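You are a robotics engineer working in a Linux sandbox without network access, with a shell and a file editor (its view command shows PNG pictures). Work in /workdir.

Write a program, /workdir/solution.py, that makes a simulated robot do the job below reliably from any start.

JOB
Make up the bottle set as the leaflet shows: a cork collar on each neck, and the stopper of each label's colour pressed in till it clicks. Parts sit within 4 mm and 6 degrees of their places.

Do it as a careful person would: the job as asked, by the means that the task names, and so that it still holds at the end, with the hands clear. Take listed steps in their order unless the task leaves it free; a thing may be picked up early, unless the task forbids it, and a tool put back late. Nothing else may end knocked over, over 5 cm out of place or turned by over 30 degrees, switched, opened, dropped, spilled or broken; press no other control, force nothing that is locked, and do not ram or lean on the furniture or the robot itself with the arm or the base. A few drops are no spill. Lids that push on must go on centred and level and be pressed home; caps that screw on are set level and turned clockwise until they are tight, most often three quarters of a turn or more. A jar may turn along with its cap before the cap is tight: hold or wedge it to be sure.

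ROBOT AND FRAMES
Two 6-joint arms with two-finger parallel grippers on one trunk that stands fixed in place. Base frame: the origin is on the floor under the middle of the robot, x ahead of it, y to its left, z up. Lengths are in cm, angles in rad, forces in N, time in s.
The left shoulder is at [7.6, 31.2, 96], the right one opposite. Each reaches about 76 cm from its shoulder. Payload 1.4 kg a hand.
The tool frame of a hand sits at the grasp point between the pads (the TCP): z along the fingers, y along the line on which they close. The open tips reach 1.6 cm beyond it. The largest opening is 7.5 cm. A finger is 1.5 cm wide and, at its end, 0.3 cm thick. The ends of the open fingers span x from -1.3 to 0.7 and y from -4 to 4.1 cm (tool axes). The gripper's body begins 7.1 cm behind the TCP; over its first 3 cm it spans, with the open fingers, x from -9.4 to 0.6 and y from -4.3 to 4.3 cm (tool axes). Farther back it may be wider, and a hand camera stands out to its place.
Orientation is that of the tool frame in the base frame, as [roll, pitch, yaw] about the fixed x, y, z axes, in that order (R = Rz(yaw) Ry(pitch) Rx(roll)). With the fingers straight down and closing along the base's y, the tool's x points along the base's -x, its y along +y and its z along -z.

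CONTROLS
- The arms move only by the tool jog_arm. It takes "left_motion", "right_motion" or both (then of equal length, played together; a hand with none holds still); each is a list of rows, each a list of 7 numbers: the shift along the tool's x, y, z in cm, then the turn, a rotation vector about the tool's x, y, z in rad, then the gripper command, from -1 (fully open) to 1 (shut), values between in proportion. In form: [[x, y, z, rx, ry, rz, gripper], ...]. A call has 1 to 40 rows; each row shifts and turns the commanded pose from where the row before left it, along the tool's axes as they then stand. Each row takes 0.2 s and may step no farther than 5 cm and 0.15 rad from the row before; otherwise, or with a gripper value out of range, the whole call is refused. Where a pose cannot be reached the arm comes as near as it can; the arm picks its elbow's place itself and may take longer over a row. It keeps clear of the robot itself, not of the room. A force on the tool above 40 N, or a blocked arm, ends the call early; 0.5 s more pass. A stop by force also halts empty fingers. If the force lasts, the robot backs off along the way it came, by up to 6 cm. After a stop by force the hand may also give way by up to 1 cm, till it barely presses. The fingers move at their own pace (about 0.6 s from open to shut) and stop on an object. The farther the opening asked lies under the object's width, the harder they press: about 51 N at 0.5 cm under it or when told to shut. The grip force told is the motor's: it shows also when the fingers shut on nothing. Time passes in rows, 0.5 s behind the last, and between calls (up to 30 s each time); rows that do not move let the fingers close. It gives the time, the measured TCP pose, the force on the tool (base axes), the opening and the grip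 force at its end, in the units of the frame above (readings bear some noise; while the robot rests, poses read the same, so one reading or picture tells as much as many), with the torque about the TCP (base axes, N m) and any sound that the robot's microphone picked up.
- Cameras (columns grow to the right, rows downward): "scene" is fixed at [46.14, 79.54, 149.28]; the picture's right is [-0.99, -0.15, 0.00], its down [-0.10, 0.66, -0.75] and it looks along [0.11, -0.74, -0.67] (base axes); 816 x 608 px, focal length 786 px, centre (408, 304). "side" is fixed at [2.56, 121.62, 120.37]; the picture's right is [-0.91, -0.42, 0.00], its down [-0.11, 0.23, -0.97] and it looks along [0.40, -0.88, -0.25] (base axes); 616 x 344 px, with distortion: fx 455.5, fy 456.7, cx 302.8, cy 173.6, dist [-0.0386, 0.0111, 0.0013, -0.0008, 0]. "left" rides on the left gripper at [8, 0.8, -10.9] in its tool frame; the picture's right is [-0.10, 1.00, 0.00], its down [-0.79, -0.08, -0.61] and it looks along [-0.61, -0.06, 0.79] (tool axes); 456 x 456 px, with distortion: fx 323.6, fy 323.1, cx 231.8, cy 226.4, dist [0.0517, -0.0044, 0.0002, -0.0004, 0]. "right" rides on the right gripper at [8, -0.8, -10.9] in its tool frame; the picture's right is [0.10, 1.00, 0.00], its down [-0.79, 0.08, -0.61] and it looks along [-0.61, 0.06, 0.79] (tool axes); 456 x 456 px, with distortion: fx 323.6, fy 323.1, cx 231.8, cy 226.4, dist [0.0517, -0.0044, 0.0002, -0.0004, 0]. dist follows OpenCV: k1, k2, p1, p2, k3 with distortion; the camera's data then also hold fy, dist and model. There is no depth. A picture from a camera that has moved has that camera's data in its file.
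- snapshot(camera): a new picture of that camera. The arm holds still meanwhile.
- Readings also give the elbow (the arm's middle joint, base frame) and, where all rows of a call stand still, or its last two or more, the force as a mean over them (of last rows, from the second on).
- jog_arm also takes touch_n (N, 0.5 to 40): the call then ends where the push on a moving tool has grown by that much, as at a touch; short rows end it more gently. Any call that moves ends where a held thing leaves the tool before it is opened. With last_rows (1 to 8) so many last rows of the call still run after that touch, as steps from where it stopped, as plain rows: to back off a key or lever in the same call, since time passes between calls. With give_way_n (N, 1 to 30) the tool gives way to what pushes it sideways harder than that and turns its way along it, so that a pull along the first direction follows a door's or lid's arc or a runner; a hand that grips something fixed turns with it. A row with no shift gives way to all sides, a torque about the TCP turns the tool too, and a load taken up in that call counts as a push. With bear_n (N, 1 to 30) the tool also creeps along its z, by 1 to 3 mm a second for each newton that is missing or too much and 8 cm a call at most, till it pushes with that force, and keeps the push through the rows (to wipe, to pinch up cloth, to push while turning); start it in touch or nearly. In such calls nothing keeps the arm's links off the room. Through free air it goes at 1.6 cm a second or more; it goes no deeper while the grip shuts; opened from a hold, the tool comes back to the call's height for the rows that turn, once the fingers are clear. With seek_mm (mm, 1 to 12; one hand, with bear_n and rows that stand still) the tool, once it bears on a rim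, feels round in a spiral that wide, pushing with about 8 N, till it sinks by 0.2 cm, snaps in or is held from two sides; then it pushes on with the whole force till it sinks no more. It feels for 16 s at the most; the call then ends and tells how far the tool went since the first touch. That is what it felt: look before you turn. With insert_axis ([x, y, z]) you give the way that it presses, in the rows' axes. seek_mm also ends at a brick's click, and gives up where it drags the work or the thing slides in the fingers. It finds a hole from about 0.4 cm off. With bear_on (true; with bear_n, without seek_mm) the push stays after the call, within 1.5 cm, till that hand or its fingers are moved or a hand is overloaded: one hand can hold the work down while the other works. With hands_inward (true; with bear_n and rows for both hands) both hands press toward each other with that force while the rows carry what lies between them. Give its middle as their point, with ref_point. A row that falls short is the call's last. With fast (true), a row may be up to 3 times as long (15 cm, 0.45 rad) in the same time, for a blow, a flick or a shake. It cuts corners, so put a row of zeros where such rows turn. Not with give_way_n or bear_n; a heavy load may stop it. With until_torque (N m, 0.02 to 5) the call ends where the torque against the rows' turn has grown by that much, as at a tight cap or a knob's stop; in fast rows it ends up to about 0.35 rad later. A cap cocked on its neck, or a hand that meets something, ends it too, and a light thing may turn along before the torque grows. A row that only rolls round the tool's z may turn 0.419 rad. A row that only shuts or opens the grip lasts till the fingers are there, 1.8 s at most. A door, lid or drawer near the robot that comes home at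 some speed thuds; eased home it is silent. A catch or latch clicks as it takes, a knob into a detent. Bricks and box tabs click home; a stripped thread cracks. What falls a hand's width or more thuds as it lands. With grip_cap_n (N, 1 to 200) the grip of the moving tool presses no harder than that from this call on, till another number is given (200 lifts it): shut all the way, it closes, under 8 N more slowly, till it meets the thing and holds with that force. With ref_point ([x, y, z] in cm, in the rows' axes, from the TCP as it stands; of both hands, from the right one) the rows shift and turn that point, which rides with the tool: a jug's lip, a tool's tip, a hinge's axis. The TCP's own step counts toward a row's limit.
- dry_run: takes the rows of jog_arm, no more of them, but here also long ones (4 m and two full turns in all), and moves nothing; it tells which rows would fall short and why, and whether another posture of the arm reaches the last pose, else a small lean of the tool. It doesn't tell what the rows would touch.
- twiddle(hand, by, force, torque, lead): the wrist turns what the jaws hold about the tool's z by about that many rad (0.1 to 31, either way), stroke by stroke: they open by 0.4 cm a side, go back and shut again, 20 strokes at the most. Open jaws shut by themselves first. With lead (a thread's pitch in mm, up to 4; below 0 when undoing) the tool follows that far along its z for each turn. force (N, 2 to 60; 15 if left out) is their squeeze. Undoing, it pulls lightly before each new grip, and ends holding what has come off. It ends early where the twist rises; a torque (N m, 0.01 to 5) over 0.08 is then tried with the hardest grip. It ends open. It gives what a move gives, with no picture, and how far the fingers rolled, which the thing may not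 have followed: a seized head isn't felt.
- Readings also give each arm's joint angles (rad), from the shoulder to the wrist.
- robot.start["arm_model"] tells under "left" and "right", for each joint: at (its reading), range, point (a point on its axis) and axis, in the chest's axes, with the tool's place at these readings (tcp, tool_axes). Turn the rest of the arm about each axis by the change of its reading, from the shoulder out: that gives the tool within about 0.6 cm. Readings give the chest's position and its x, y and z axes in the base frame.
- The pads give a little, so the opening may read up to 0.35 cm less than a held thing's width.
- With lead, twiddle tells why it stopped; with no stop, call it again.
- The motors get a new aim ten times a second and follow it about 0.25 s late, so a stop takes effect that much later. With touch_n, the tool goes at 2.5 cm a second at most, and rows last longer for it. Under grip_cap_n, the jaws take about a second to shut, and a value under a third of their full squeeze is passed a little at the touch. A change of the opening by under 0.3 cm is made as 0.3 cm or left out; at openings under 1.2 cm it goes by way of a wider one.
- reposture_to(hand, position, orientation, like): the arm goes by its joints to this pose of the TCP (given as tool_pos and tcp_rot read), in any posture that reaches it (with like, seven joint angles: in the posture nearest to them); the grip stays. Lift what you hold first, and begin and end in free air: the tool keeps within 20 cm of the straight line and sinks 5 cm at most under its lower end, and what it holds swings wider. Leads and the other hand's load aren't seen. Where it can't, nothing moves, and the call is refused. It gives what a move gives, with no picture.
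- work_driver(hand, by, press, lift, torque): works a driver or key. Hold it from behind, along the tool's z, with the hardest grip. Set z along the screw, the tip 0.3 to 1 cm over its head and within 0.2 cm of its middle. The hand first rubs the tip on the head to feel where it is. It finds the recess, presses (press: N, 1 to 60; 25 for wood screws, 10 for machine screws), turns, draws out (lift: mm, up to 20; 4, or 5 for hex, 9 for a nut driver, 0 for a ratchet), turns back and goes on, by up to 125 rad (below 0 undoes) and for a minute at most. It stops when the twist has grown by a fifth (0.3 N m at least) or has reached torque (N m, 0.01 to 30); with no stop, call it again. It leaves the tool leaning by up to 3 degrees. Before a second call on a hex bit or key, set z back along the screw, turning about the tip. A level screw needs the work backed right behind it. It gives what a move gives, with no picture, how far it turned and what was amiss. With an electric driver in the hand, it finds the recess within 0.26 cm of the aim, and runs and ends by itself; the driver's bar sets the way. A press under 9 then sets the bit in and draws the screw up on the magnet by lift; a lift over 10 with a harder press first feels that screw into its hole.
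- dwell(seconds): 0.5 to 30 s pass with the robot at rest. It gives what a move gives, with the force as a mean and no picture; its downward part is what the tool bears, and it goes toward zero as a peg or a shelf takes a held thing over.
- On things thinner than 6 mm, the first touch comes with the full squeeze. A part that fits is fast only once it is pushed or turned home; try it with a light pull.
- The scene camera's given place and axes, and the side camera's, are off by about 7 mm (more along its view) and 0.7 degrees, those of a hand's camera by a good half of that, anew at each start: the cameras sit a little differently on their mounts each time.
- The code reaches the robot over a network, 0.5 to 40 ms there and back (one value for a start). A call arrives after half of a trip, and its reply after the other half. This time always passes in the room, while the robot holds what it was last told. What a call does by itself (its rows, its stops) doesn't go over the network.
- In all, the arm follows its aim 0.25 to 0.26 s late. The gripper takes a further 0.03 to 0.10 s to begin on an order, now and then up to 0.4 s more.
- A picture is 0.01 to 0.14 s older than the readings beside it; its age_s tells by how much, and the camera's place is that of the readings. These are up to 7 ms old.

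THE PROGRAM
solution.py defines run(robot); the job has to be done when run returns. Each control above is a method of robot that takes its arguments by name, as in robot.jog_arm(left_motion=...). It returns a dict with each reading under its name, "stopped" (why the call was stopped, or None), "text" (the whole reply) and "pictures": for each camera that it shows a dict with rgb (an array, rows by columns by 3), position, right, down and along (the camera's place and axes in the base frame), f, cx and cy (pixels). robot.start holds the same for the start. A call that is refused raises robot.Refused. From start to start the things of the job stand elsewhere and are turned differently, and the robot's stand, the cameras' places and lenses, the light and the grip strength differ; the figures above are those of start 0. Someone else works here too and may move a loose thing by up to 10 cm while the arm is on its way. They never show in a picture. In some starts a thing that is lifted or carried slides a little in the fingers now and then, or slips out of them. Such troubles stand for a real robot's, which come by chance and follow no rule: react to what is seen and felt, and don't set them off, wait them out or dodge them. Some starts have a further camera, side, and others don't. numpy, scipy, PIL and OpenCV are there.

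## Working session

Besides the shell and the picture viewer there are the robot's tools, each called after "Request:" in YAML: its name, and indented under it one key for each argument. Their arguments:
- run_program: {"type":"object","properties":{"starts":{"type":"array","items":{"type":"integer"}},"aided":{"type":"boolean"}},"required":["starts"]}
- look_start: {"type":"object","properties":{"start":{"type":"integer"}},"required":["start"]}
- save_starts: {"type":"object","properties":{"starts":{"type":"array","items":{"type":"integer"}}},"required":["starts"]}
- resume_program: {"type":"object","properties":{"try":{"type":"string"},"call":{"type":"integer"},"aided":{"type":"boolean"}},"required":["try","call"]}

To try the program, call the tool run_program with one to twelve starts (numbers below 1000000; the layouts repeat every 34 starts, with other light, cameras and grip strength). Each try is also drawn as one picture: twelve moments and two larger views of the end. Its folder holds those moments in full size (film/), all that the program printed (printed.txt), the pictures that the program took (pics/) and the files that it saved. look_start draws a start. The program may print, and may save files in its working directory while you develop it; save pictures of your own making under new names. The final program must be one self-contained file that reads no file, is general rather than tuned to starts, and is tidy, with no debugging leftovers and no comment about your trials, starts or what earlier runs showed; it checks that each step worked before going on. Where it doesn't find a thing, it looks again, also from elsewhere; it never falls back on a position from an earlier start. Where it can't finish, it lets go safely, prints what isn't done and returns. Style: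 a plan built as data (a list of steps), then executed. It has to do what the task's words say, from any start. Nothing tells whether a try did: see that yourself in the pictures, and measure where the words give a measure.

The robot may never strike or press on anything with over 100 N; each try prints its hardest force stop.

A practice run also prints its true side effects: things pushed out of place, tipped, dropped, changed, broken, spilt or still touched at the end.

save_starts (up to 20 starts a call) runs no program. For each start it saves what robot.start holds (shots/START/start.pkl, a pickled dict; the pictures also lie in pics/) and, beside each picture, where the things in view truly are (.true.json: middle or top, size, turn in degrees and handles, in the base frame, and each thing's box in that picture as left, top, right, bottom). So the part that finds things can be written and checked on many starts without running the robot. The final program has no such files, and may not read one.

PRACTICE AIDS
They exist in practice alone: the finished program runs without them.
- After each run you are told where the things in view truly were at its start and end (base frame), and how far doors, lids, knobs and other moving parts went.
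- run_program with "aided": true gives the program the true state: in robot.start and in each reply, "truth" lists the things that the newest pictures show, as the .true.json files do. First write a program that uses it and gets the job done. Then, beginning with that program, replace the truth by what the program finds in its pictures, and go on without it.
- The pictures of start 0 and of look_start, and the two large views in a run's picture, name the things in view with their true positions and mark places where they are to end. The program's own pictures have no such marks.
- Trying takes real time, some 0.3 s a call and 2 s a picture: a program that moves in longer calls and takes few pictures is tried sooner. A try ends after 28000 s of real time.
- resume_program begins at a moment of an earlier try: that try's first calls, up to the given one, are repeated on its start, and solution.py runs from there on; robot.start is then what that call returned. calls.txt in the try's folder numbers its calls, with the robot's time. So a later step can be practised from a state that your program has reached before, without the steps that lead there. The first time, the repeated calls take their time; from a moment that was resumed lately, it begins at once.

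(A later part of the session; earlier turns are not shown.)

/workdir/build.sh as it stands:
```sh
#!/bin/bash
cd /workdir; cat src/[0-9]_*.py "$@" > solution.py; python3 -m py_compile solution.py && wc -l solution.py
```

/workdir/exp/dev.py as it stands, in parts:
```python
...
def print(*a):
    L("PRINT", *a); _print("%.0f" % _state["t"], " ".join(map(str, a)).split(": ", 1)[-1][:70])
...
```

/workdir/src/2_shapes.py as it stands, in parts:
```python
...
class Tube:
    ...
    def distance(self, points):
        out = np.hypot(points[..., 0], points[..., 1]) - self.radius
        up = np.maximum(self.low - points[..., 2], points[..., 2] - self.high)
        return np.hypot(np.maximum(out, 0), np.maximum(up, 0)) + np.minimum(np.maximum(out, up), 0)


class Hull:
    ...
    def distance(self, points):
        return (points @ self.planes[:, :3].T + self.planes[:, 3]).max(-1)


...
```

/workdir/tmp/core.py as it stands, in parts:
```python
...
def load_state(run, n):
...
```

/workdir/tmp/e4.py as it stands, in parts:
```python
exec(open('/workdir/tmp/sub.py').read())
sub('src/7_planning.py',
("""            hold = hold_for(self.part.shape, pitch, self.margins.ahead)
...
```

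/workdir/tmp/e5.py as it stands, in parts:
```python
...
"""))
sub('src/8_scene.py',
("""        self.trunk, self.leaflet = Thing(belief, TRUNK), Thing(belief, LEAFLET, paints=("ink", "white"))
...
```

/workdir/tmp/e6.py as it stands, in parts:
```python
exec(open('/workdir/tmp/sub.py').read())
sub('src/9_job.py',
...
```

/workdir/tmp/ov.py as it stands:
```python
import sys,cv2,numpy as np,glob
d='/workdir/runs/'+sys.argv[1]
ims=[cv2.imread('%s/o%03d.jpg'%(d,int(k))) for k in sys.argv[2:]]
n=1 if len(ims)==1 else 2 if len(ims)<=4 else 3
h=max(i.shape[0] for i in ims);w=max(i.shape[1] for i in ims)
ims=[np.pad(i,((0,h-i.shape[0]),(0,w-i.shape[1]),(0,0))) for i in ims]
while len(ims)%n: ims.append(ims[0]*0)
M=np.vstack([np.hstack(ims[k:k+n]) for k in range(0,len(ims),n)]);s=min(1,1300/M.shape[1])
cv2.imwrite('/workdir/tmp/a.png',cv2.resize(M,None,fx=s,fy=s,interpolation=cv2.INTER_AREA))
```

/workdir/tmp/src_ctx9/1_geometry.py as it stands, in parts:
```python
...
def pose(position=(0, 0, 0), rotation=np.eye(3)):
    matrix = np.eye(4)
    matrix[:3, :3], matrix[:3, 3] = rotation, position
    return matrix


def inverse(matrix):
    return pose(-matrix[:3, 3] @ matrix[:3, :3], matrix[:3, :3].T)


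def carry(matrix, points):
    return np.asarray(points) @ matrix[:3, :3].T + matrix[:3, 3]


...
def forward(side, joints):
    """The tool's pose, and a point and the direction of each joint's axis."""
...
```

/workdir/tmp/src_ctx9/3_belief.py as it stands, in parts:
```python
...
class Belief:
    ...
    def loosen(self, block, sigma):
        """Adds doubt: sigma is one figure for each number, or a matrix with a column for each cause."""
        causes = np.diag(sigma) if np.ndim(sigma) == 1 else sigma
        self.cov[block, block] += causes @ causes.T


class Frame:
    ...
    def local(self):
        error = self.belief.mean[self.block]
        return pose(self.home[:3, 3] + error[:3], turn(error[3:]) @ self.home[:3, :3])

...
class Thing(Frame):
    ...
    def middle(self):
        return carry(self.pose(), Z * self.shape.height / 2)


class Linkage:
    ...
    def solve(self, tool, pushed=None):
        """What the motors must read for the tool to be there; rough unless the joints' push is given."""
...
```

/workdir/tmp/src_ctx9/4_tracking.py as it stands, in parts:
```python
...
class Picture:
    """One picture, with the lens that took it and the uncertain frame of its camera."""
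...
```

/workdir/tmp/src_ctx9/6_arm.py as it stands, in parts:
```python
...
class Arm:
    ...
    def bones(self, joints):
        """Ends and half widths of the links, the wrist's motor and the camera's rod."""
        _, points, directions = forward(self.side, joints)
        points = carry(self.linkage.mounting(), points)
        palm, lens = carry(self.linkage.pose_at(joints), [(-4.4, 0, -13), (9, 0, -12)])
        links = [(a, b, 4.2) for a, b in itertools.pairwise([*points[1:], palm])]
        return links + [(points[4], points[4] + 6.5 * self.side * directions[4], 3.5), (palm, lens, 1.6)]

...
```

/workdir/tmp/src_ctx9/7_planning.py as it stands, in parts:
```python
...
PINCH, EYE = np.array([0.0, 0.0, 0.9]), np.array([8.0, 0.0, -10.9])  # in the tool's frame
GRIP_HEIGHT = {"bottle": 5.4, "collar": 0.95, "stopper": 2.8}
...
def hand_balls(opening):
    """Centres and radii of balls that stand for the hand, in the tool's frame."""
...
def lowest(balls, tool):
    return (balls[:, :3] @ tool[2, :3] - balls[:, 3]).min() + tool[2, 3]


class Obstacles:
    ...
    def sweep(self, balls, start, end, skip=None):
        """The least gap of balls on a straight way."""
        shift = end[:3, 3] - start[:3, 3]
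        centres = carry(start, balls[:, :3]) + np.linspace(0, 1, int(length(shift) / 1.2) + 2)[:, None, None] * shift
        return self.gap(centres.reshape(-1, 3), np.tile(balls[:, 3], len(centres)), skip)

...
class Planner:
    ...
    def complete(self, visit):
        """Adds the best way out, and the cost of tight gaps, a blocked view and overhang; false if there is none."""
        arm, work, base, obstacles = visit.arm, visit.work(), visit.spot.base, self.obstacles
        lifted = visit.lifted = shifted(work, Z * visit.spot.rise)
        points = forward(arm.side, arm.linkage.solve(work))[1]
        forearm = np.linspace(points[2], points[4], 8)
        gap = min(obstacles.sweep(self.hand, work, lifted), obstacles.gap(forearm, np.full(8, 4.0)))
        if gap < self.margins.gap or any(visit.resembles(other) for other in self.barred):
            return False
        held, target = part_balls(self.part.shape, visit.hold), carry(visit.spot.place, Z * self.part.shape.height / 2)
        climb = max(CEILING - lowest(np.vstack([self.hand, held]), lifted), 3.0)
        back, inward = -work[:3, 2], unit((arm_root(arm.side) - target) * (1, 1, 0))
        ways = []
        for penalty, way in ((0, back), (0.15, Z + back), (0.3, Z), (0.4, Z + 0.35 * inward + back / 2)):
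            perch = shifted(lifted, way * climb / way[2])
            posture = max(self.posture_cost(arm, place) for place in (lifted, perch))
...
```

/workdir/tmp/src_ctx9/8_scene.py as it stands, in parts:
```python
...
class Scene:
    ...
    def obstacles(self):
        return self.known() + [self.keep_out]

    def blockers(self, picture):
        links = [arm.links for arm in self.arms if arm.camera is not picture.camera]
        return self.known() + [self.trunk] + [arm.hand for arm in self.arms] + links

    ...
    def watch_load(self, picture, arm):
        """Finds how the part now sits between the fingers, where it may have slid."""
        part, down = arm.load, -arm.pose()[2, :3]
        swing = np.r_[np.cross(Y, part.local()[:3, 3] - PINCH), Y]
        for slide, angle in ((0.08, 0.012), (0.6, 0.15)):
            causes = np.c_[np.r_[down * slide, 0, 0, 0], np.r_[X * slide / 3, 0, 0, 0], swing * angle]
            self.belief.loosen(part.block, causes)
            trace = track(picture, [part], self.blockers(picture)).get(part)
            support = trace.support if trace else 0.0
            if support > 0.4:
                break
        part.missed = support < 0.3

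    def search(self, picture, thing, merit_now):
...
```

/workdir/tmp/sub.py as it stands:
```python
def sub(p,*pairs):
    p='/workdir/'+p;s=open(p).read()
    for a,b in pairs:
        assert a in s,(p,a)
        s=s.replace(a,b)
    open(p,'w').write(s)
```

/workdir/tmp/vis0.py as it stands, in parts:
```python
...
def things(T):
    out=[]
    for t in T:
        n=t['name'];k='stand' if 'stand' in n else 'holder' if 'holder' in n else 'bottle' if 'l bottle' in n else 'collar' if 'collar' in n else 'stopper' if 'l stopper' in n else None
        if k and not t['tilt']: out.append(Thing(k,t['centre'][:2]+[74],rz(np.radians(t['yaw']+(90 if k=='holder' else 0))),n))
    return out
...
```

```bash
cd /workdir && W=200 tmp/lg.sh 034_start105 435 500 | sed -E 's/ (holder|greenB|blueB|clearB|C[0-3]|redS|blackS|whiteS):[0-9.]+//g' | cut -c1-170; cat src/6_arm.py
```

```text
 438.2 look 69 left stand:0.89 brownB:0.79 yellowS:0.62 
 445.8 glide err [-0.08 -0.25 -0.04] 0.1deg F [0. -0.2 3.1]
 445.8 DOUBT 1 [0.59 0.46 2.08 0.26 1.55 0.12]
 445.8 look 70 left yellowS:0.01 NEW yellowS[33.82 4.14 75.37]tilt71
 445.8 PRINT press the yellow stopper into the clear bottle: the yellow stopper is not where it was
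 449.8 set_opening off F [0.3 0.1 3.3] c-q [0 15 13 -11 8 -14] arg 5.32 w 5.36
 452.1 glide err [-0.03 -0.02 -0.27] 0.5deg F [-0.7 -0.4 -3.]
 453.2 set_opening off F [1.7 0.7 1.2] c-q [-1 -14 2 13 8 6] arg 6.3 w 6.33
 455.9 look 71 left stand:0.91 yellowS:0.58 
 455.9 VISIT press the yellow stopper into the clear bottle left take pitch 35 cost 0.7 drop 0.0 open 5.3 ahead -0.0 lean 0 at [33.24 2.67 74.82] q [0.36 0.72 2.06 0.29 0
 463.1 look 72 left yellowS:0.72 
 466.5 glide err [1.09 -0.31 0.61] 2.8deg F [-1.2 0.5 4.4]
 466.5 look 73 left yellowS:0.64 
 467.8 glide err [1.17 -0.43 1.01] 3.3deg F [-0.2 1. 4.9]
 468.9 glide err [1.16 -0.49 1.] 3.6deg F [-2.1 0.9 6.4]
 470.1 glide err [1.17 -0.41 0.91] 3.6deg F [-1.7 0.9 7.2]
 470.1 PRINT press the yellow stopper into the clear bottle: the hand did not get down to the yellow stopper
 471.2 set_opening off F [-2.2 1. 5.7] c-q [8 47 15 40 14 9] arg 5.32 w 5.36
 474.5 glide err [-0.12 -0.18 -0.03] 0.3deg F [-0.1 -1.7 -2.6]
 475.6 set_opening off F [2. 0.2 0.8] c-q [0 -13 2 11 9 6] arg 6.3 w 6.33
 475.6 VISIT press the yellow stopper into the clear bottle left take pitch 35 cost 1.9 drop 0.0 open 5.3 ahead -0.0 lean -19 at [33.2 2.68 74.82] q [0.35 0.66 2.24 -0.07
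 479.6 look 74 left stand:0.86 yellowS:0.58 
 483.6 glide err [0.18 0.12 0.13] 0.4deg F [1.1 1.7 3.8]
 483.6 look 75 left yellowS:0.57 
 487.3 glide err [0.07 0.07 0.01] 0.4deg F [-4.8 1.3 4.3]
 488.7 set_opening off F [-4.2 1.5 3.2] c-q [9 19 -16 16 -13 -8] arg 0 w 2.99
 492.2 glide err [-0.2 -0.13 -0.11] 0.3deg F [0.2 -0.6 -3.]
 492.2 look 76 left yellowS:0.76 
 492.2 hold [0.08 -0.01 0.95] pitch 34.3 w 2.99
 492.2 VISIT press the yellow stopper into the clear bottle left held pitch 34 cost 0.2 drop 0.0 open 5.3 ahead -0.0 lean -1 at [49.27 7.81 84.12] q [0.48 0.44 1.75 0.27 
 497.9 look 77 left yellowS:0.80 
 497.9 hold [0.07 -0.02 0.96] pitch 33.4 w 2.99
 499.7 glide err [-0.12 0.08 -0.01] 0.4deg F [0. 0.2 2.2] off [-0.1 -0.13 2.68]
 499.7 look 78 left yellowS:0.61 
 499.7 hold [0.06 -0.02 0.97] pitch 33.1 w 2.99
# ------------------------------------------------------------------ arms

class Arm:
    """One arm with its hand and camera. Goals are true poses; friction and the load's weight are fed forward."""
    FRICTION = np.array([0.0063, 0.0072, 0.0068, 0.012, 0.0115, 0.0102])
    FRICTION_BY_LOAD = np.array([0.0, 0.0015, 0.0015, 0.005, 0.008, 0.0])
    DROOP = np.array([0.0, 0.002, 0.0027, 0.0, 0.0, 0.0])
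    STIFFNESS = np.array([80.0, 80.0, 80.0, 20.0, 10.0, 10.0])
    LENS_AXES = np.array([[-0.0975, -0.787, -0.609], [0.995, -0.077, -0.060], [0.0, -0.612, 0.791]])
    BOTTLE_WEIGHT = 1.2

    def __init__(self, robot, belief, name):
        self.robot, self.name, self.side = robot, name, SIDES[name]
        self.linkage = Linkage(belief, self.side)
        mirror = np.array([[self.side, 1, 1], [1, self.side, self.side], [1, 1, 1]])
        mount = pose((8.0, 0.78 * self.side, -10.9), Rotation.from_matrix(self.LENS_AXES * mirror).as_matrix())
        self.camera = Frame(belief, self.linkage, mount, (0.27, 0.25, 0.36, 0.005, 0.005, 0.005))
        self.hand, self.links = Thing(belief, gripper(FULL_OPENING)), Thing(belief, Shape("arm", []))
        self.hand.parent = self.linkage
        self.reply, self.opening, self.load = robot.start, FULL_OPENING, None
        self.room = 44.0  # how far out to its side the room is known to be free
        self.joints = self.read_joints()
        self.assume_at_rest()
        self.direction, self.extra_friction, self.way_out = np.zeros(6, int), np.zeros(6), []
        self.synced = self.parked = self.heard_click = False
        self.take(robot.start)

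    def read_joints(self):
        rotation = Rotation.from_euler("xyz", self.reply[f"{self.name}_tcp_rot"]).as_matrix()
        joints = backward(self.side, pose(self.reply[f"{self.name}_tool_pos"], rotation))
        return np.delete(self.reply[f"{self.name}_joint angles"], 2) if joints is None else joints

    def take(self, reply):
        self.reply, self.push = reply, reply[f"{self.name}_contact_force"][2]
        self.joints, self.width = self.read_joints(), reply[f"{self.name}_gripper_width"]
        self.heard_click |= any(line.startswith("heard") and ("snap" in line or "click" in line)
                                for line in reply["text"].splitlines())
        self.linkage.observe(self.joints, np.tanh((self.command - self.joints) / 0.004))
        self.hand.shape = gripper(self.width)
        cube = np.array(list(itertools.product((-1, 1), repeat=3)))
        self.links.shape = Shape("arm", [Hull([*(a + half * cube), *(b + half * cube)])
                                         for a, b, half in self.bones(self.joints)])

    def bones(self, joints):
        """Ends and half widths of the links, the wrist's motor and the camera's rod."""
        _, points, directions = forward(self.side, joints)
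        points = carry(self.linkage.mounting(), points)
        palm, lens = carry(self.linkage.pose_at(joints), [(-4.4, 0, -13), (9, 0, -12)])
        links = [(a, b, 4.2) for a, b in itertools.pairwise([*points[1:], palm])]
        return links + [(points[4], points[4] + 6.5 * self.side * directions[4], 3.5), (palm, lens, 1.6)]

    def overhang(self, joints):
        """How far the arm reaches out to where furniture may stand."""
        return max(0, *(self.side * end[1] + half - self.room - 2 for _, end, half in self.bones(joints)))

    def pose(self):
        return self.linkage.pose()

    def holds(self, shape):
        return -0.7 < self.width - 2 * shape.radius < 0.35

    def rows(self, commands):
        """The rows for some joint commands, as finely as the robot takes them, and the commanded pose at their end."""
        rows, aim = [], self.aim
        for joints in commands:
            step = inverse(aim) @ forward(self.side, joints)[0]
            shift, twist = step[:3, 3].round(2), np.radians(np.degrees(turn_vector(step[:3, :3])).round(2))
            rows.append([*shift.tolist(), *twist.tolist(), 1 - 2 * self.opening / FULL_OPENING])
            aim = aim @ pose(shift, turn(twist))
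        return {f"{self.name}_motion": rows}, aim

    def assume_at_rest(self):
        """Takes the commanded pose to be the measured one."""
        self.command, self.aim = self.joints, forward(self.side, self.joints)[0]

    def passes(self, route):
        """Whether the robot would let the arm through these joint readings."""
        try:
            return "fall short" not in self.robot.dry_run(**self.rows(route)[0])["text"]
        except self.robot.Refused:
            return False

    def stride(self, start, end):
        """The share of a full row that a joint step takes."""
        step = inverse(forward(self.side, start)[0]) @ forward(self.side, end)[0]
        shift, twist = length(step[:3, 3]), length(turn_vector(step[:3, :3]))
        return max(shift / 4.5, twist / 0.13, np.abs(end - start).max() / 0.15)

    def play(self, goals):
        """Runs through joint commands, a row each unless the step is too long for one."""
        commands = [self.command]
        for goal in np.clip(goals, JOINT_LOW + 0.005, JOINT_HIGH - 0.005):
            commands += list(np.linspace(commands[-1], goal, int(self.stride(commands[-1], goal)) + 2)[1:])
        for first in range(1, len(commands), 40):
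            part = commands[first:first + 40]
            rows, aim = self.rows(part)
            try:
                reply = self.robot.jog_arm(**rows)
            except self.robot.Refused as refusal:
                raise Obstruction(f"the {self.name} arm's move was refused: {refusal}") from refusal
            self.command, self.aim = part[-1], aim
            self.take(reply)
            trouble = reply["stopped"] or ("it fell short" if "out of reach" in reply["text"] else None)
            if trouble:
                self.synced = False
                self.assume_at_rest()
                self.sync()
            if self.load and not self.holds(self.load.shape):
                raise Setback(f"the {self.load.name} slipped from the {self.name} hand")
            if trouble:
                raise Obstruction(f"the {self.name} arm stopped: {trouble}")

    def sync(self):
        """Pins the robot's commanded pose down, which a stop of either arm leaves unknown; any push ends."""
        tool = forward(self.side, self.joints)[0]
        angles = Rotation.from_matrix(tool[:3, :3]).as_euler("xyz")
        try:
            reply = self.robot.reposture_to(hand=self.name, position=tool[:3, 3].tolist(), orientation=angles.tolist(),
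                                            like=np.insert(self.joints, 2, 0).tolist())
        except self.robot.Refused:
            return
        self.synced = not reply["stopped"]
        self.assume_at_rest()
        self.take(reply)

    def levers(self, joints):
        """The joints' torques (N m) that push the tool down with one newton."""
        tool, points, directions = forward(self.side, joints)
        return -0.01 * np.cross(directions, tool[:3, 3] - points)[:, 2]

    def overreach(self, joints, force):
        """How far beyond some readings the command must lie to push down with a force."""
        return force * self.levers(joints) * (1 / self.STIFFNESS + Linkage.YIELD[0])

    def order(self, joints, direction=0):
        """The command that stops the joints at some readings if they come in a direction; 0 urges neither way."""
        weights = np.abs(gravity_torques(*forward(self.side, joints)))
        friction = self.FRICTION + self.FRICTION_BY_LOAD * weights + self.extra_friction
        weight = self.BOTTLE_WEIGHT if self.load and self.load.shape is BOTTLE else 0.0
        return joints + direction * friction - self.DROOP - weight * self.levers(joints) / self.STIFFNESS

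    def follow(self, route, pace=0.8, free=True):
        """Moves through joint readings, easing in and out; moves in free air teach the friction."""
        route = np.array([self.joints, *route])
        marks = np.cumsum([0] + [self.stride(a, b) + 1e-6 for a, b in itertools.pairwise(route)])
        count = int(marks[-1] / pace) + 2
        speeds = np.minimum(np.minimum(np.arange(count), np.arange(count)[::-1]) * 0.35 + 0.35, 1)
        places = np.cumsum(speeds) / speeds.sum() * marks[-1]
        commands, anchor = [self.command], self.joints.copy()
        for stop in np.array([np.interp(places, marks, column) for column in route.T]).T:
            moving = np.abs(stop - anchor) > 0.0008
            self.direction[moving], anchor[moving] = np.sign(stop - anchor)[moving], stop[moving]
            commands.append(np.where(moving, self.order(stop, self.direction), commands[-1]))
        self.play(commands[1:] + commands[-1:])
        if free and self.synced:
            travelled = np.abs(route[-1] - route[0]) > 0.03
            shortfall = self.direction * (route[-1] - self.joints).clip(-0.008, 0.008) * travelled
            self.extra_friction = (self.extra_friction + 0.15 * shortfall).clip(-0.004, 0.008)

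    def straight(self, start, end):
        """Joint readings along the straight way between two poses."""
        shift, twist = end[:3, 3] - start[:3, 3], turn_vector(end[:3, :3] @ start[:3, :3].T)
        shares = np.linspace(0, 1, int(max(length(shift) / 2, length(twist) / 0.1)) + 2)[1:]
        route = [self.linkage.solve(pose(start[:3, 3] + k * shift, turn(k * twist) @ start[:3, :3]), self.direction)
                 for k in shares]
        if any(joints is None or joint_margin(joints) < -0.02 for joints in route):
            raise Obstruction(f"the {self.name} arm cannot reach there")
        return route

    def glide(self, *goals, pace=0.55, free=True):
        """Moves in straight lines through poses."""
        legs = [self.straight(a, b) for a, b in itertools.pairwise([self.pose(), *goals])]
        self.follow([joints for leg in legs for joints in leg], pace, free)

    def crossing(self, point, goal):
        """How far a point in the tool's frame misses a goal if the shoulder alone lowers it, and the slopes of that."""
        point = carry(self.pose(), point)
        slopes = twists_at(point, self.linkage.joint_motions())[:3]
        flatten = np.c_[np.eye(2), -slopes[:2, 1] / slopes[2, 1]]
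        return flatten @ (point - goal), flatten @ slopes

    def line_up(self, point, goal, tolerance):
        """Trims the first joint and the wrist, each with a short run-up, till the point would come down on the goal."""
        trim = np.zeros(6)
        for _ in range(6):
            miss, slopes = self.crossing(point, goal)
            steps = np.zeros(6)
            steps[[0, 3]] = np.linalg.solve(slopes[:, [0, 3]], -miss)
            chosen = np.abs(steps) * length(slopes.T) > tolerance
            if not chosen.any():
                return
            wanted, self.direction[chosen] = self.joints + steps.clip(-0.04, 0.04), 1
            resting = np.r_[self.command[0], self.order(self.joints)[1:]]
            run_up = np.where(chosen, self.order(wanted, -1) - 0.012, resting)
            arrival = np.where(chosen, self.order(wanted, 1) + trim, resting)
            self.play([run_up, run_up, (run_up + arrival) / 2, arrival, arrival])
            trim += 0.6 * chosen * (wanted - self.joints)

    def sink(self, point, height):
        """Lowers a point in the tool's frame to a height by the shoulder alone; friction holds the other joints."""
        point, shoulder = carry(self.pose(), point), np.eye(6)[1]
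        start = self.order(self.joints, shoulder)
        step = (height - point[2]) / twists_at(point, self.linkage.joint_motions())[2, 1]
        start[0], self.direction[1] = (start[0] + self.command[0]) / 2, 1
        self.play([start + shoulder * step * share for share in (0, 0.2, 0.4, 0.6, 0.8, 1, 1)])

    def lean_to(self, command):
        self.play([*np.linspace(self.command, command, 4)[1:], command])

    def press(self, forces, enough=lambda: False):
        """Pushes straight down, harder and harder till it is enough, then lets up; the hand keeps its place."""
        start, rest, trim = (self.command + self.order(self.joints)) / 2, self.joints, np.zeros(6)
        slopes = twists_at(self.pose()[:3, 3], self.linkage.joint_motions())[:2]
        for force in forces:
            self.lean_to(start + trim + self.overreach(rest, force))
            if enough() or self.push > 32:
                break
            drift = slopes @ (self.joints - rest - force * self.levers(rest) * Linkage.YIELD[0])
            trim[[0, 3]] -= np.linalg.solve(slopes[:, [0, 3]], drift).clip((-0.005, -0.03), (0.005, 0.03))
        self.lean_to(start)

    def ease(self):
        """Takes all push off the hand."""
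        for _ in range(3):
            self.lean_to(self.joints - self.DROOP)
            if abs(self.push) < 8:
                return

    def set_opening(self, opening):
        self.opening = min(opening, FULL_OPENING)
        self.play([self.command] * 3)

    def withdraw(self):
        """Leaves the work by the way that was planned for it."""
        while self.way_out and self.way_out[0][2, 3] < self.pose()[2, 3] + 0.2:
            self.way_out.pop(0)
        if self.way_out:
            first, *rest = self.way_out
            straight_up = shifted(self.pose(), Z * (first[2, 3] - self.pose()[2, 3]))
            self.glide(straight_up if rest else first, *rest)
        self.way_out = []
```

```bash
cd /workdir && export OMP_NUM_THREADS=1 OPENBLAS_NUM_THREADS=1; cat > tmp/t57.py <<'EOF'
exec(open('/workdir/tmp/core.py').read())
scene,name,d=load_state(sys.argv[1],int(sys.argv[2])); arm=next(a for a in scene.arms if a.name==name)
tool=arm.pose(); print(tool.round(2),arm.joints,arm.width)
balls=hand_balls(arm.width); c=carry(tool,balls[:,:3])
for t in scene.obstacles():
    g=t.shape.distance(carry(inverse(t.pose()),c))-balls[:,3]
    if g.min()<3: print(t.name,t.middle().round(1),'gap %.2f'%g.min(),balls[g.argmin()],c[g.argmin()].round(1))
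    for k,(a,b,h) in enumerate(arm.bones(arm.joints)):
        g=t.shape.distance(carry(inverse(t.pose()),np.linspace(a,b,12)))-h
        if g.min()<2 and k>1: print('   bone',k,t.name,'%.2f'%g.min(),a.round(1),b.round(1))
print('low',lowest(balls,tool))
EOF
python3 tmp/t57.py 034_start105 73; python3 tmp/ov.py 034_start105 69 70 73; cp tmp/a.png tmp/b.png; python3 tmp/ov.py 034_start104 14 15 19; python3 -c "
import cv2,numpy as np
a,b=cv2.imread('/workdir/tmp/b.png'),cv2.imread('/workdir/tmp/a.png'); w=min(a.shape[1],b.shape[1]); cv2.imwrite('/workdir/tmp/a.png',np.vstack([a[:,:w],b[:,:w]]))"
```

```text
[[-0.32 -0.93 -0.17 35.46]
 [-0.75  0.36 -0.56  5.34]
 [ 0.59 -0.05 -0.81 77.56]
 [ 0.    0.    0.    1.  ]] [0.355 0.689 2.05  0.287 0.896 1.605] 5.36
stand [48.6 19.2 75.5] gap 1.23 [-8.  -3.2 -8.3  1.5] [42.4 14.8 79.7]
brown bottle [48.5 23.  80.4] gap 1.72 [ -9.5   0.  -19.5   4. ] [41.8 23.4 87.7]
blue bottle [48.9 15.4 80.4] gap 2.72 [-8.   -5.78 -7.1   0.  ] [44.6 13.2 78.9]
   bone 5 blue bottle 0.53 [40.4 17.8 89. ] [46.4 15.6 89.8]
yellow stopper [33.8  4.2 75.4] gap 0.00 [-0.675  2.68   1.4    0.   ] [32.9  6.  75.9]
cork collar [48.5 23.1 83.2] gap 2.07 [ -9.5   0.  -19.5   4. ] [41.8 23.4 87.7]
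low 75.88931438491959
```

View /workdir/tmp/a.png

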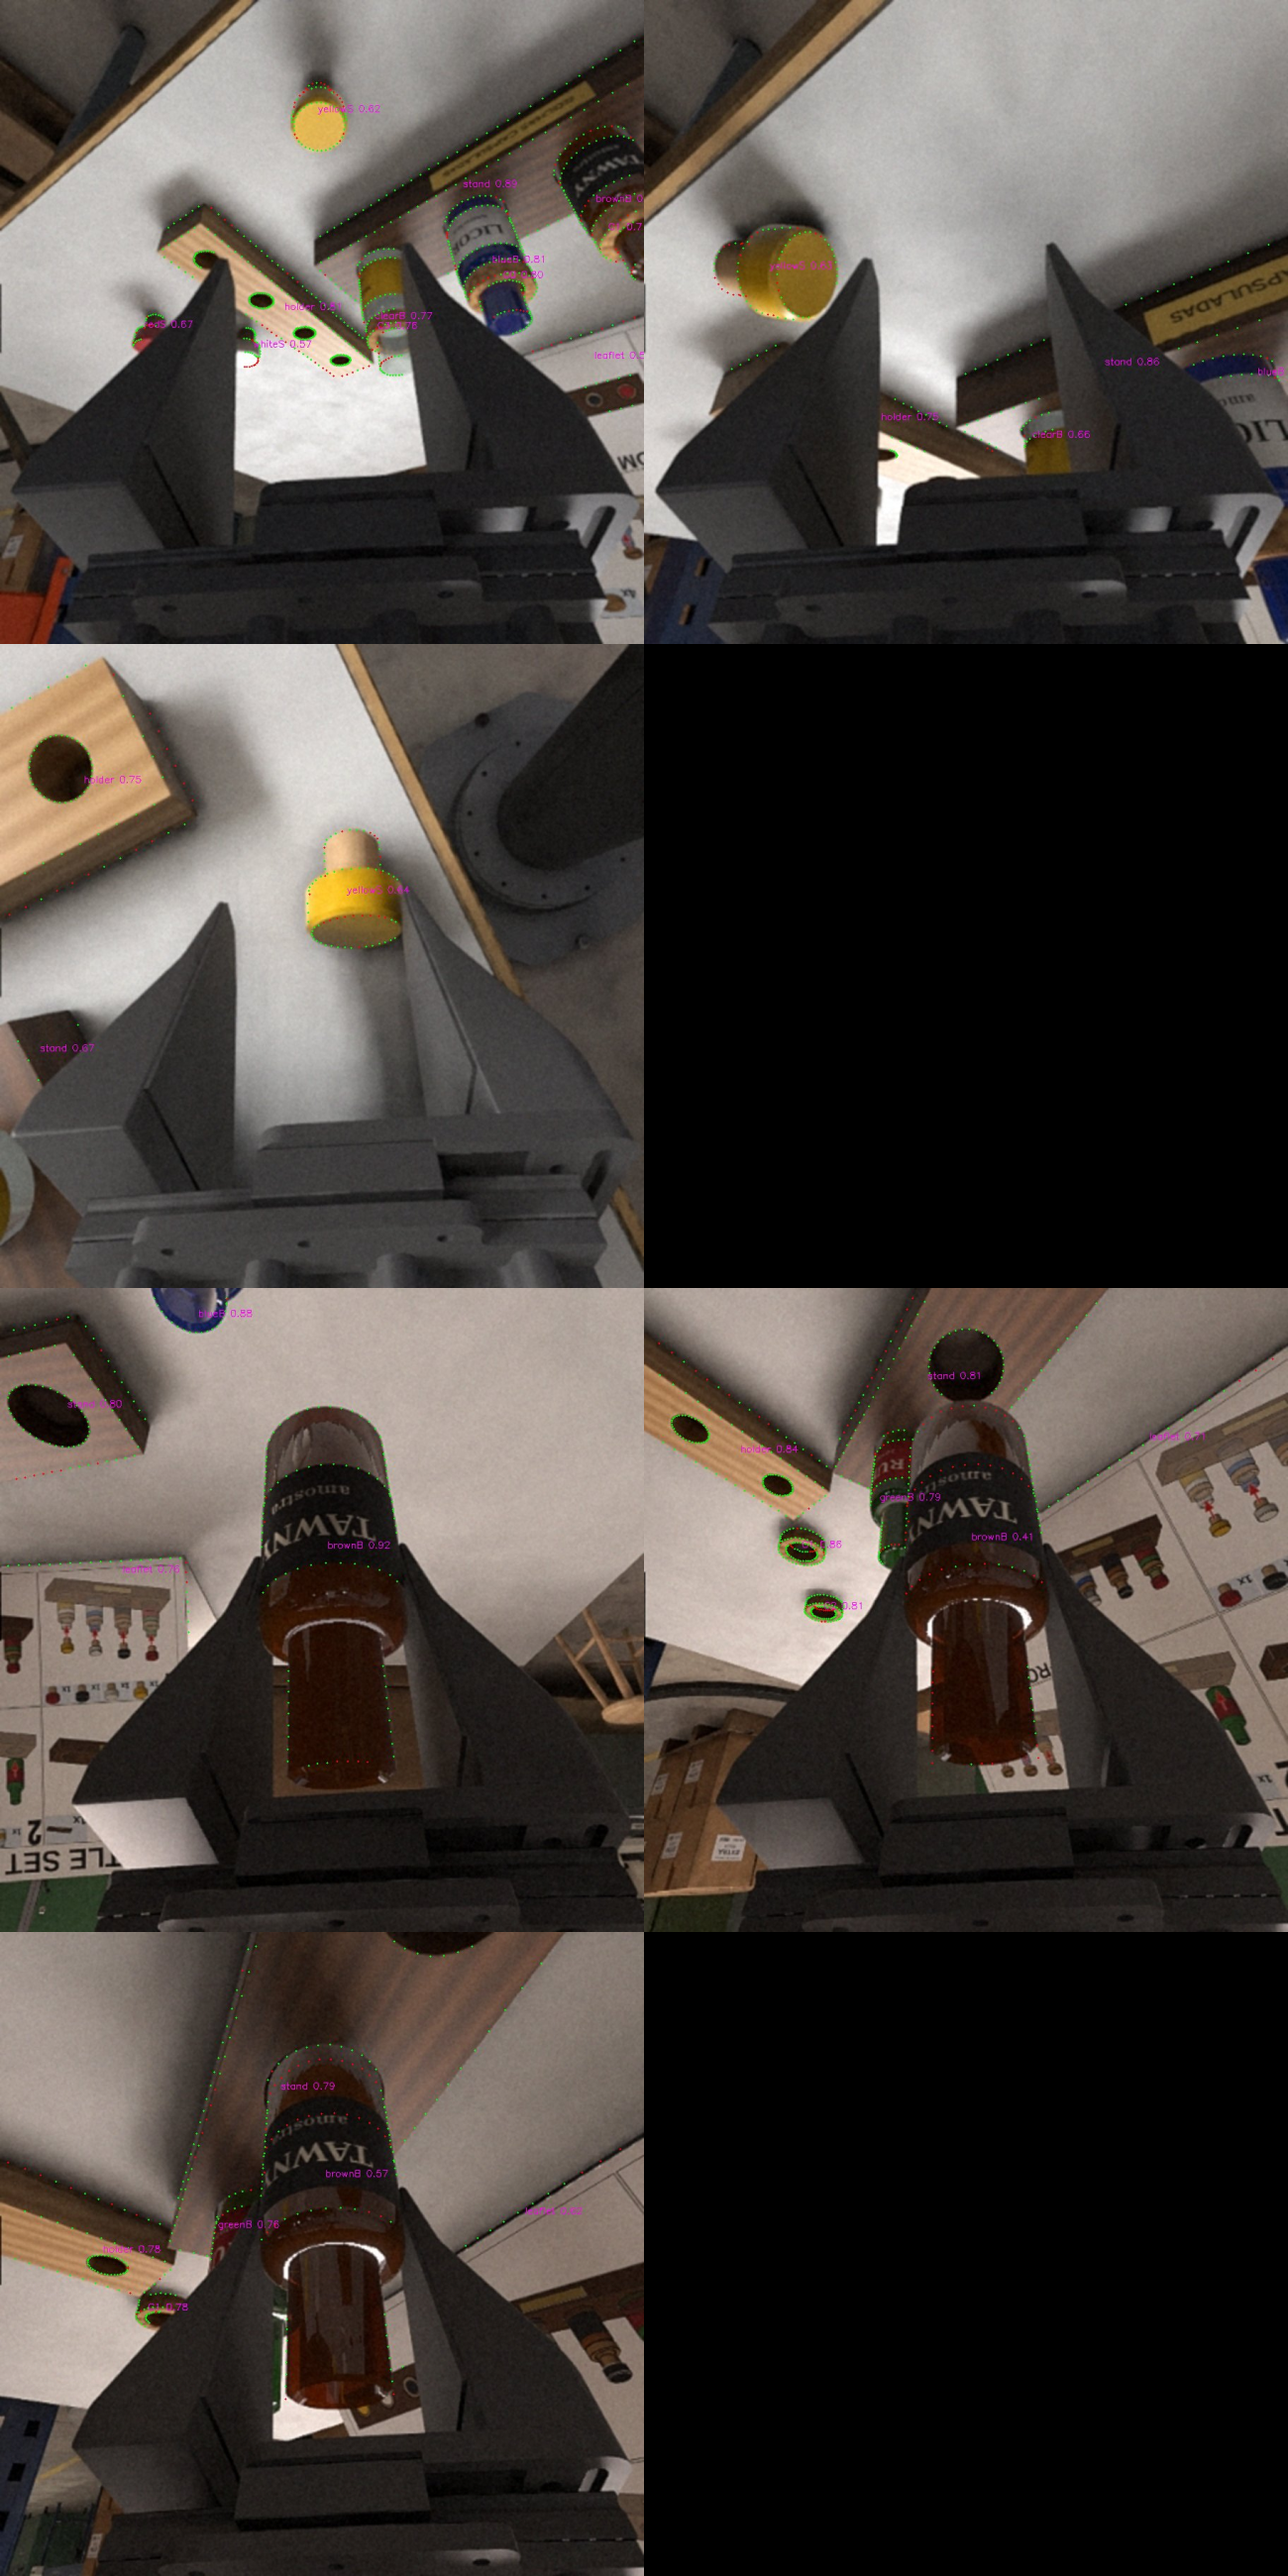

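```bash
cd /workdir && export OMP_NUM_THREADS=1 OPENBLAS_NUM_THREADS=1; python3 - <<'EOF'
exec(open('/workdir/tmp/sub.py').read())
sub('src/8_scene.py',
('''        part, down = arm.load, -arm.pose()[2, :3]
        swing = np.r_[np.cross(Y, part.local()[:3, 3] - PINCH), Y]
        for slide, angle in ((0.08, 0.012), (0.6, 0.15)):
            causes = np.c_[np.r_[down * slide, 0, 0, 0], np.r_[X * slide / 3, 0, 0, 0], swing * angle]
            self.belief.loosen(part.block, causes)
            trace = track(picture, [part], self.blockers(picture)).get(part)
            support = trace.support if trace else 0.0
            if support > 0.4:
                break
        part.missed = support < 0.3
''','''        belief, part, down = self.belief, arm.load, -arm.pose()[2, :3]
        swing = np.r_[np.cross(Y, part.local()[:3, 3] - PINCH), Y]
        prior, outcomes = (belief.mean, belief.cov), []
        for slide, angle in ((0.08, 0.012), (0.6, 0.15)):
            belief.mean, belief.cov = prior[0].copy(), prior[1].copy()
            causes = np.c_[np.r_[down * slide, 0, 0, 0], np.r_[X * slide / 3, 0, 0, 0], swing * angle]
            belief.loosen(part.block, causes)
            trace = track(picture, [part], self.blockers(picture)).get(part)
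            outcomes.append((trace.support if trace else 0.0, belief.mean, belief.cov))
            if outcomes[0][0] > 0.7:
                break
        slid = outcomes[0][0] < 0.4 or outcomes[-1][0] > outcomes[0][0] + 0.15
        support, belief.mean, belief.cov = outcomes[-1 if slid else 0]
        part.missed = support < 0.3
'''))
sub('src/6_arm.py',
('''    def overhang(self, joints):''','''    def forearm(self, joints):
        """Centres and radii of balls that stand for the forearm and the wrist's motor."""
        _, lower, upper, _, _, motor, _ = self.bones(joints)
        return np.vstack([np.linspace(a, b, 6) for a, b, _ in (lower, upper, motor)]), np.full(18, 4.0)

    def overhang(self, joints):'''))
sub('src/7_planning.py',
('''        points = forward(arm.side, arm.linkage.solve(work))[1]
        forearm = np.linspace(points[2], points[4], 8)
        gap = min(obstacles.sweep(self.hand, work, lifted), obstacles.gap(forearm, np.full(8, 4.0)))
''','''        gap = min(obstacles.sweep(self.hand, work, lifted), obstacles.gap(*arm.forearm(arm.linkage.solve(work))))
'''))
EOF
cat > tmp/t58.py <<'EOF'
# replay watch_load on all held looks; print where narrow and wide differ
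exec(open('/workdir/tmp/core.py').read())
import re
_t=track; seen=[]
def track(p,things,*a,**k):
    r=_t(p,things,*a,**k); t=things[0]; h=t.local()
    seen.append((r[t].support if t in r else 0, carry(h,Z*GRIP_HEIGHT[t.shape.name]), np.degrees(np.arctan2(-h[0,2],-h[2,2])))); return r
tot=wide=0
for run in sys.argv[1:]:
    log=open('/workdir/runs/%s/log.txt'%run).read().splitlines()
    for a,b in zip(log,log[1:]):
        if ' look ' in a and ' hold ' in b:
            n=int(a.split()[2]); scene,name,d=load_state(run,n); arm=next(x for x in scene.arms if x.name==name)
            seen.clear(); scene.watch_load(Picture(d,scene.cameras[name]),arm); tot+=1; wide+=len(seen)>1
            if len(seen)>1 and seen[1][0]>seen[0][0]+0.06: print(run,n,arm.load.name,*('| %.2f %s %.1f'%(s,p.round(2),q) for s,p,q in seen),'TAKEN'*int(seen[0][0]<.4 or seen[1][0]>seen[0][0]+.15))
print(tot,wide)
EOF
python3 tmp/t58.py 034_start{102,103,104,105,106,107} 032_start{53,54,55,58} > tmp/o1.txt & python3 tmp/t58.py 034_start{108,109,110,111,112,132} 032_start{59,62,66,69}; wait; cat tmp/o1.txt; python3 - <<'EOF'
exec(open('/workdir/tmp/core.py').read())
scene,name,d=load_state('034_start105',73); arm=scene.arms[0]
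for a,b,h in arm.bones(arm.joints): print(a.round(1),b.round(1),h)
EOF
```

```text
034_start109 54 cork collar | 0.56 [-0.23 -0.01  1.04] 36.8 | 0.66 [-0.16  0.    0.81] 32.6 
034_start132 25 brown bottle | 0.66 [0.12 0.   0.98] 9.5 | 0.86 [ 0.03 -0.    1.27] 9.3 TAKEN
034_start132 26 brown bottle | 0.65 [0.12 0.   0.99] 9.6 | 0.84 [0.04 0.   1.28] 9.4 TAKEN
034_start132 70 white stopper | 0.60 [0.17 0.02 0.96] -11.8 | 0.74 [0.43 0.01 0.66] -6.1 
034_start132 71 white stopper | 0.57 [0.17 0.01 0.96] -11.5 | 0.75 [0.43 0.01 0.66] -6.2 TAKEN
032_start59 47 cork collar | 0.42 [-0.08 -0.03  0.95] 35.9 | 0.49 [-0.01 -0.    0.92] 38.2 
032_start59 54 cork collar | 0.53 [ 0.04 -0.01  0.91] 17.3 | 0.80 [ 0.06 -0.    1.01] 14.3 TAKEN
032_start59 55 cork collar | 0.54 [ 0.05 -0.01  0.89] 17.3 | 0.81 [ 0.06 -0.01  1.  ] 14.3 TAKEN
383 106
034_start102 8 cork collar | 0.14 [-0.6  0.   1.9] 53.5 | 0.46 [-0.78  0.    1.78] 53.1 TAKEN
034_start102 41 cork collar | 0.37 [ 0.17 -0.    0.93] 42.1 | 0.53 [ 0.22 -0.01  0.91] 39.4 TAKEN
034_start103 65 yellow stopper | 0.54 [0.14 0.08 0.67] -21.2 | 0.74 [0.44 0.08 0.32] -30.4 TAKEN
034_start104 15 brown bottle | 0.42 [ 0.05 -0.    0.89] 20.3 | 0.75 [ 0.26 -0.    1.37] 17.3 TAKEN
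034_start104 16 brown bottle | 0.44 [ 0.05 -0.    0.85] 19.8 | 0.77 [0.26 0.   1.38] 17.5 TAKEN
034_start104 17 brown bottle | 0.47 [0.05 0.   0.79] 19.1 | 0.78 [0.26 0.   1.37] 17.5 TAKEN
034_start104 18 brown bottle | 0.51 [ 0.04 -0.    0.73] 17.9 | 0.80 [ 0.26 -0.    1.38] 17.5 TAKEN
034_start104 19 brown bottle | 0.57 [0.04 0.   0.65] 17.0 | 0.77 [0.28 0.01 1.36] 17.5 TAKEN
034_start104 20 brown bottle | 0.58 [0.05 0.01 0.57] 16.8 | 0.84 [0.28 0.01 1.38] 17.9 TAKEN
034_start104 21 brown bottle | 0.62 [0.04 0.   0.55] 17.2 | 0.80 [0.29 0.01 1.37] 17.8 TAKEN
034_start104 22 brown bottle | 0.59 [0.04 0.   0.54] 17.3 | 0.82 [0.28 0.01 1.38] 17.9 TAKEN
034_start105 89 black stopper | 0.50 [-0.08 -0.01  0.7 ] 42.8 | 0.57 [-0.12 -0.01  0.74] 41.7 
034_start107 60 cork collar | 0.55 [0.1  0.   0.87] 49.8 | 0.68 [0.25 0.   0.98] 55.6 
032_start55 39 cork collar | 0.49 [-0.13 -0.04  0.9 ] 45.5 | 0.58 [-0.05 -0.04  0.87] 43.4 
402 118
[ 9.5 29.2 95.5] [ 24.7  23.3 116.2] 4.2
[ 24.7  23.3 116.2] [39.4 18.1 96.4] 4.2
[39.4 18.1 96.4] [40.4 17.8 89. ] 4.2
[40.4 17.8 89. ] [40.  15.7 86.3] 4.2
[40.  15.7 86.3] [39.1 15.9 85.5] 4.2
[40.4 17.8 89. ] [46.4 15.6 89.8] 3.5
[39.1 15.9 85.5] [34.7  5.4 92.5] 1.6
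```

```bash
cd /workdir && export OMP_NUM_THREADS=1 OPENBLAS_NUM_THREADS=1; python3 - <<'EOF'
exec(open('/workdir/tmp/sub.py').read())
sub('src/6_arm.py',
('''        _, lower, upper, _, _, motor, _ = self.bones(joints)
        return np.vstack([np.linspace(a, b, 6) for a, b, _ in (lower, upper, motor)]), np.full(18, 4.0)''',
'''        _, forearm, wrist, _, _, motor, _ = self.bones(joints)
        return np.vstack([np.linspace(a, b, 6) for a, b, _ in (forearm, wrist, motor)]), np.full(18, 4.0)'''))
EOF
cd tmp; head -c 900 p_new.txt; cat t4.py | head -50; (timeout 560 python3 t4.py $(seq 0 16) > p1.txt & timeout 560 python3 t4.py $(seq 17 33) > p2.txt; wait); cat p1.txt p2.txt > p_new2.txt; wc -l p_new.txt p_new2.txt
```

```text
0 F:r+52*1(2)>47,0 l+30 l+25 l+20 l+35 r+35 l+45 l+45 l+15 l+35 r+48 l+35(3) l+20 7s
1 l+15 l+15 r+15 l+0 l-20(2) r+20 r+15 r+15 l+35 r+20 r+15 r+15 15s
2 l+30 l+20 l+15 l+15 r+25 r+30 l+25 r+45 r+25 l+20 l+15 l+15 9s
3 F:r+50>62,-15 F:r+50>52,-10 l+15 l+25 l+15 l+15 r+30 r+40 r+51(2) l+40(2) l+15 l+35 l+48 l+35 19s
4 l+30 l+20 l+10 l+15 r+20 r+20 r+10 r+15 r+30 r+15 r+15 l+15 12s
5 l+15 l+15 l+15 l+15 r+25 r+35>37,0l+15 r+35 r+51 r+30 l+40 l+15 l+15 17s
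6 l+15 l+15 l+15 l+15 r+25 r+35 l+20 l+10 l+10 r+35 l+15 r+30>32,5l+15 12s
7 l+20 l+15 l+15 l+15 r+15 r+25 l+15 r+30 r+10 r+15 r+20 l+25 12s
8 l+15 l+15 l+15 l+15 r+25 r+25 r+35 l+15 r+20 r+25 l+15 l+30 9s
9 F:r+51>47,0 l+30 l+25 l+20 l+45 r+35 l+30 r+40(2)>47,20l+20 l+20 r+35 l+25 l+20 l+20 7s
10 l+30 l+20 l+15 l+15 r+30 r+35 l+30 l+15 r+40 r+40 r+45 l+15 6s
11 l+15 l+15 l+15 l+15 l+15 l+20 l+15 l+20 r+25 l+10 l+15 l+20 8s
12 l+20 l+15 from core import *
class Fake:
    def __init__(s,i): s.start=pickle.load(open(f'/workdir/shots/{i}/start.pkl','rb'))
def world(i):
    J=Job(Fake(i));S=J.scene;cs=list(S.collars)
    S.leaflet.attach(None,pose((max(t["centre"][0] for t in allt[i])+4,5,74),turn(-Z*np.pi/2)),np.zeros(6))
    for t in allt[i]:
        sh=shape_of(t['name']) or LEAFLET;P=true_pose(t)@pose((0,-9.65*(sh is LEAFLET),0))
        th=cs.pop() if sh is COLLAR else [x for x in S.things if x.shape is sh and (not sh.walls or x.name.split()[0]==t['name'].split()[0])][0]
        if t['tilt'] and sh.walls: P=sh.resting(sh.tilts[1],1.,P[:2,3])
        th.attach(None,P,np.zeros(6));th.sightings=2
    S.footprints=[t.position()[:2] for t in S.things if t.sightings]
    for a in J.arms: a.room=max([44.]+[a.side*y+10 for _,y in S.footprints]) if not __import__('os').environ.get('FREE') else 200
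    return J
if __name__=='__main__':
  for a in sys.argv[1:]:
    i,bent=(a+':0').split(':')[:2]; i=int(i)
    J=world(i);S=J.scene;out=[];t0=time.time()
    for arm in J.arms: J.belief.mean[arm.linkage.root.block.start:arm.linkage.terms[0].stop]+=float(bent)*np.array(Linkage.BENT_WRIST)
    for st in make_plan(S):
        if not st.base and not st.due(): continue
        o='' if st.base else 'F:'
        for k in range(4):
            for tiers,(lv,play) in itertools.product(((0,1,2),),enumerate(MARGINS)):
                v=Planner(J.arms,S.obstacles(),st.part,play).next_visits(Spot(st.part.pose(),leans=play.leans),st.spot(),S.free_places(),tiers)
                if v: break
            if not v: o+='---';break
            o+='%s%+d%s'%(v[0].arm.name[0],round(np.degrees(np.arctan2(-v[0].hold[0,2],-v[0].hold[2,2]))),'*%d'%lv if lv else '')+('(%.0f)'%(v[0].cost+v[1].cost) if v[0].cost+v[1].cost>1.5 else '')
            if abs(v[0].work()[2,1])>.2: o+='L%.0f'%np.degrees(np.arcsin(v[0].work()[2,1]))
            if v[1].spot.base: st.part.attach(st.base,pose(st.seat),np.zeros(6));break
            st.part.attach(None,v[1].spot.place,np.zeros(6));o+='>%d,%d'%tuple(v[1].spot.place[:2,3])
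            if not st.base: break
        out.append(o)
    print(a,' '.join(out),'%.0fs'%(time.time()-t0),flush=True)
  34 p_new.txt
  34 p_new2.txt
  68 total
```

```bash
cd /workdir/tmp; diff <(sed 's/ [0-9]*s$//' p_new.txt) <(sed 's/ [0-9]*s$//' p_new2.txt); grep -c -- '---' p_new2.txt; cp p_new2.txt p_new.txt; cd ..; ./build.sh exp/dev.py; awk 'length>120{print FILENAME": "FNR}' src/*.py
```

```text
0
2208 solution.py
```

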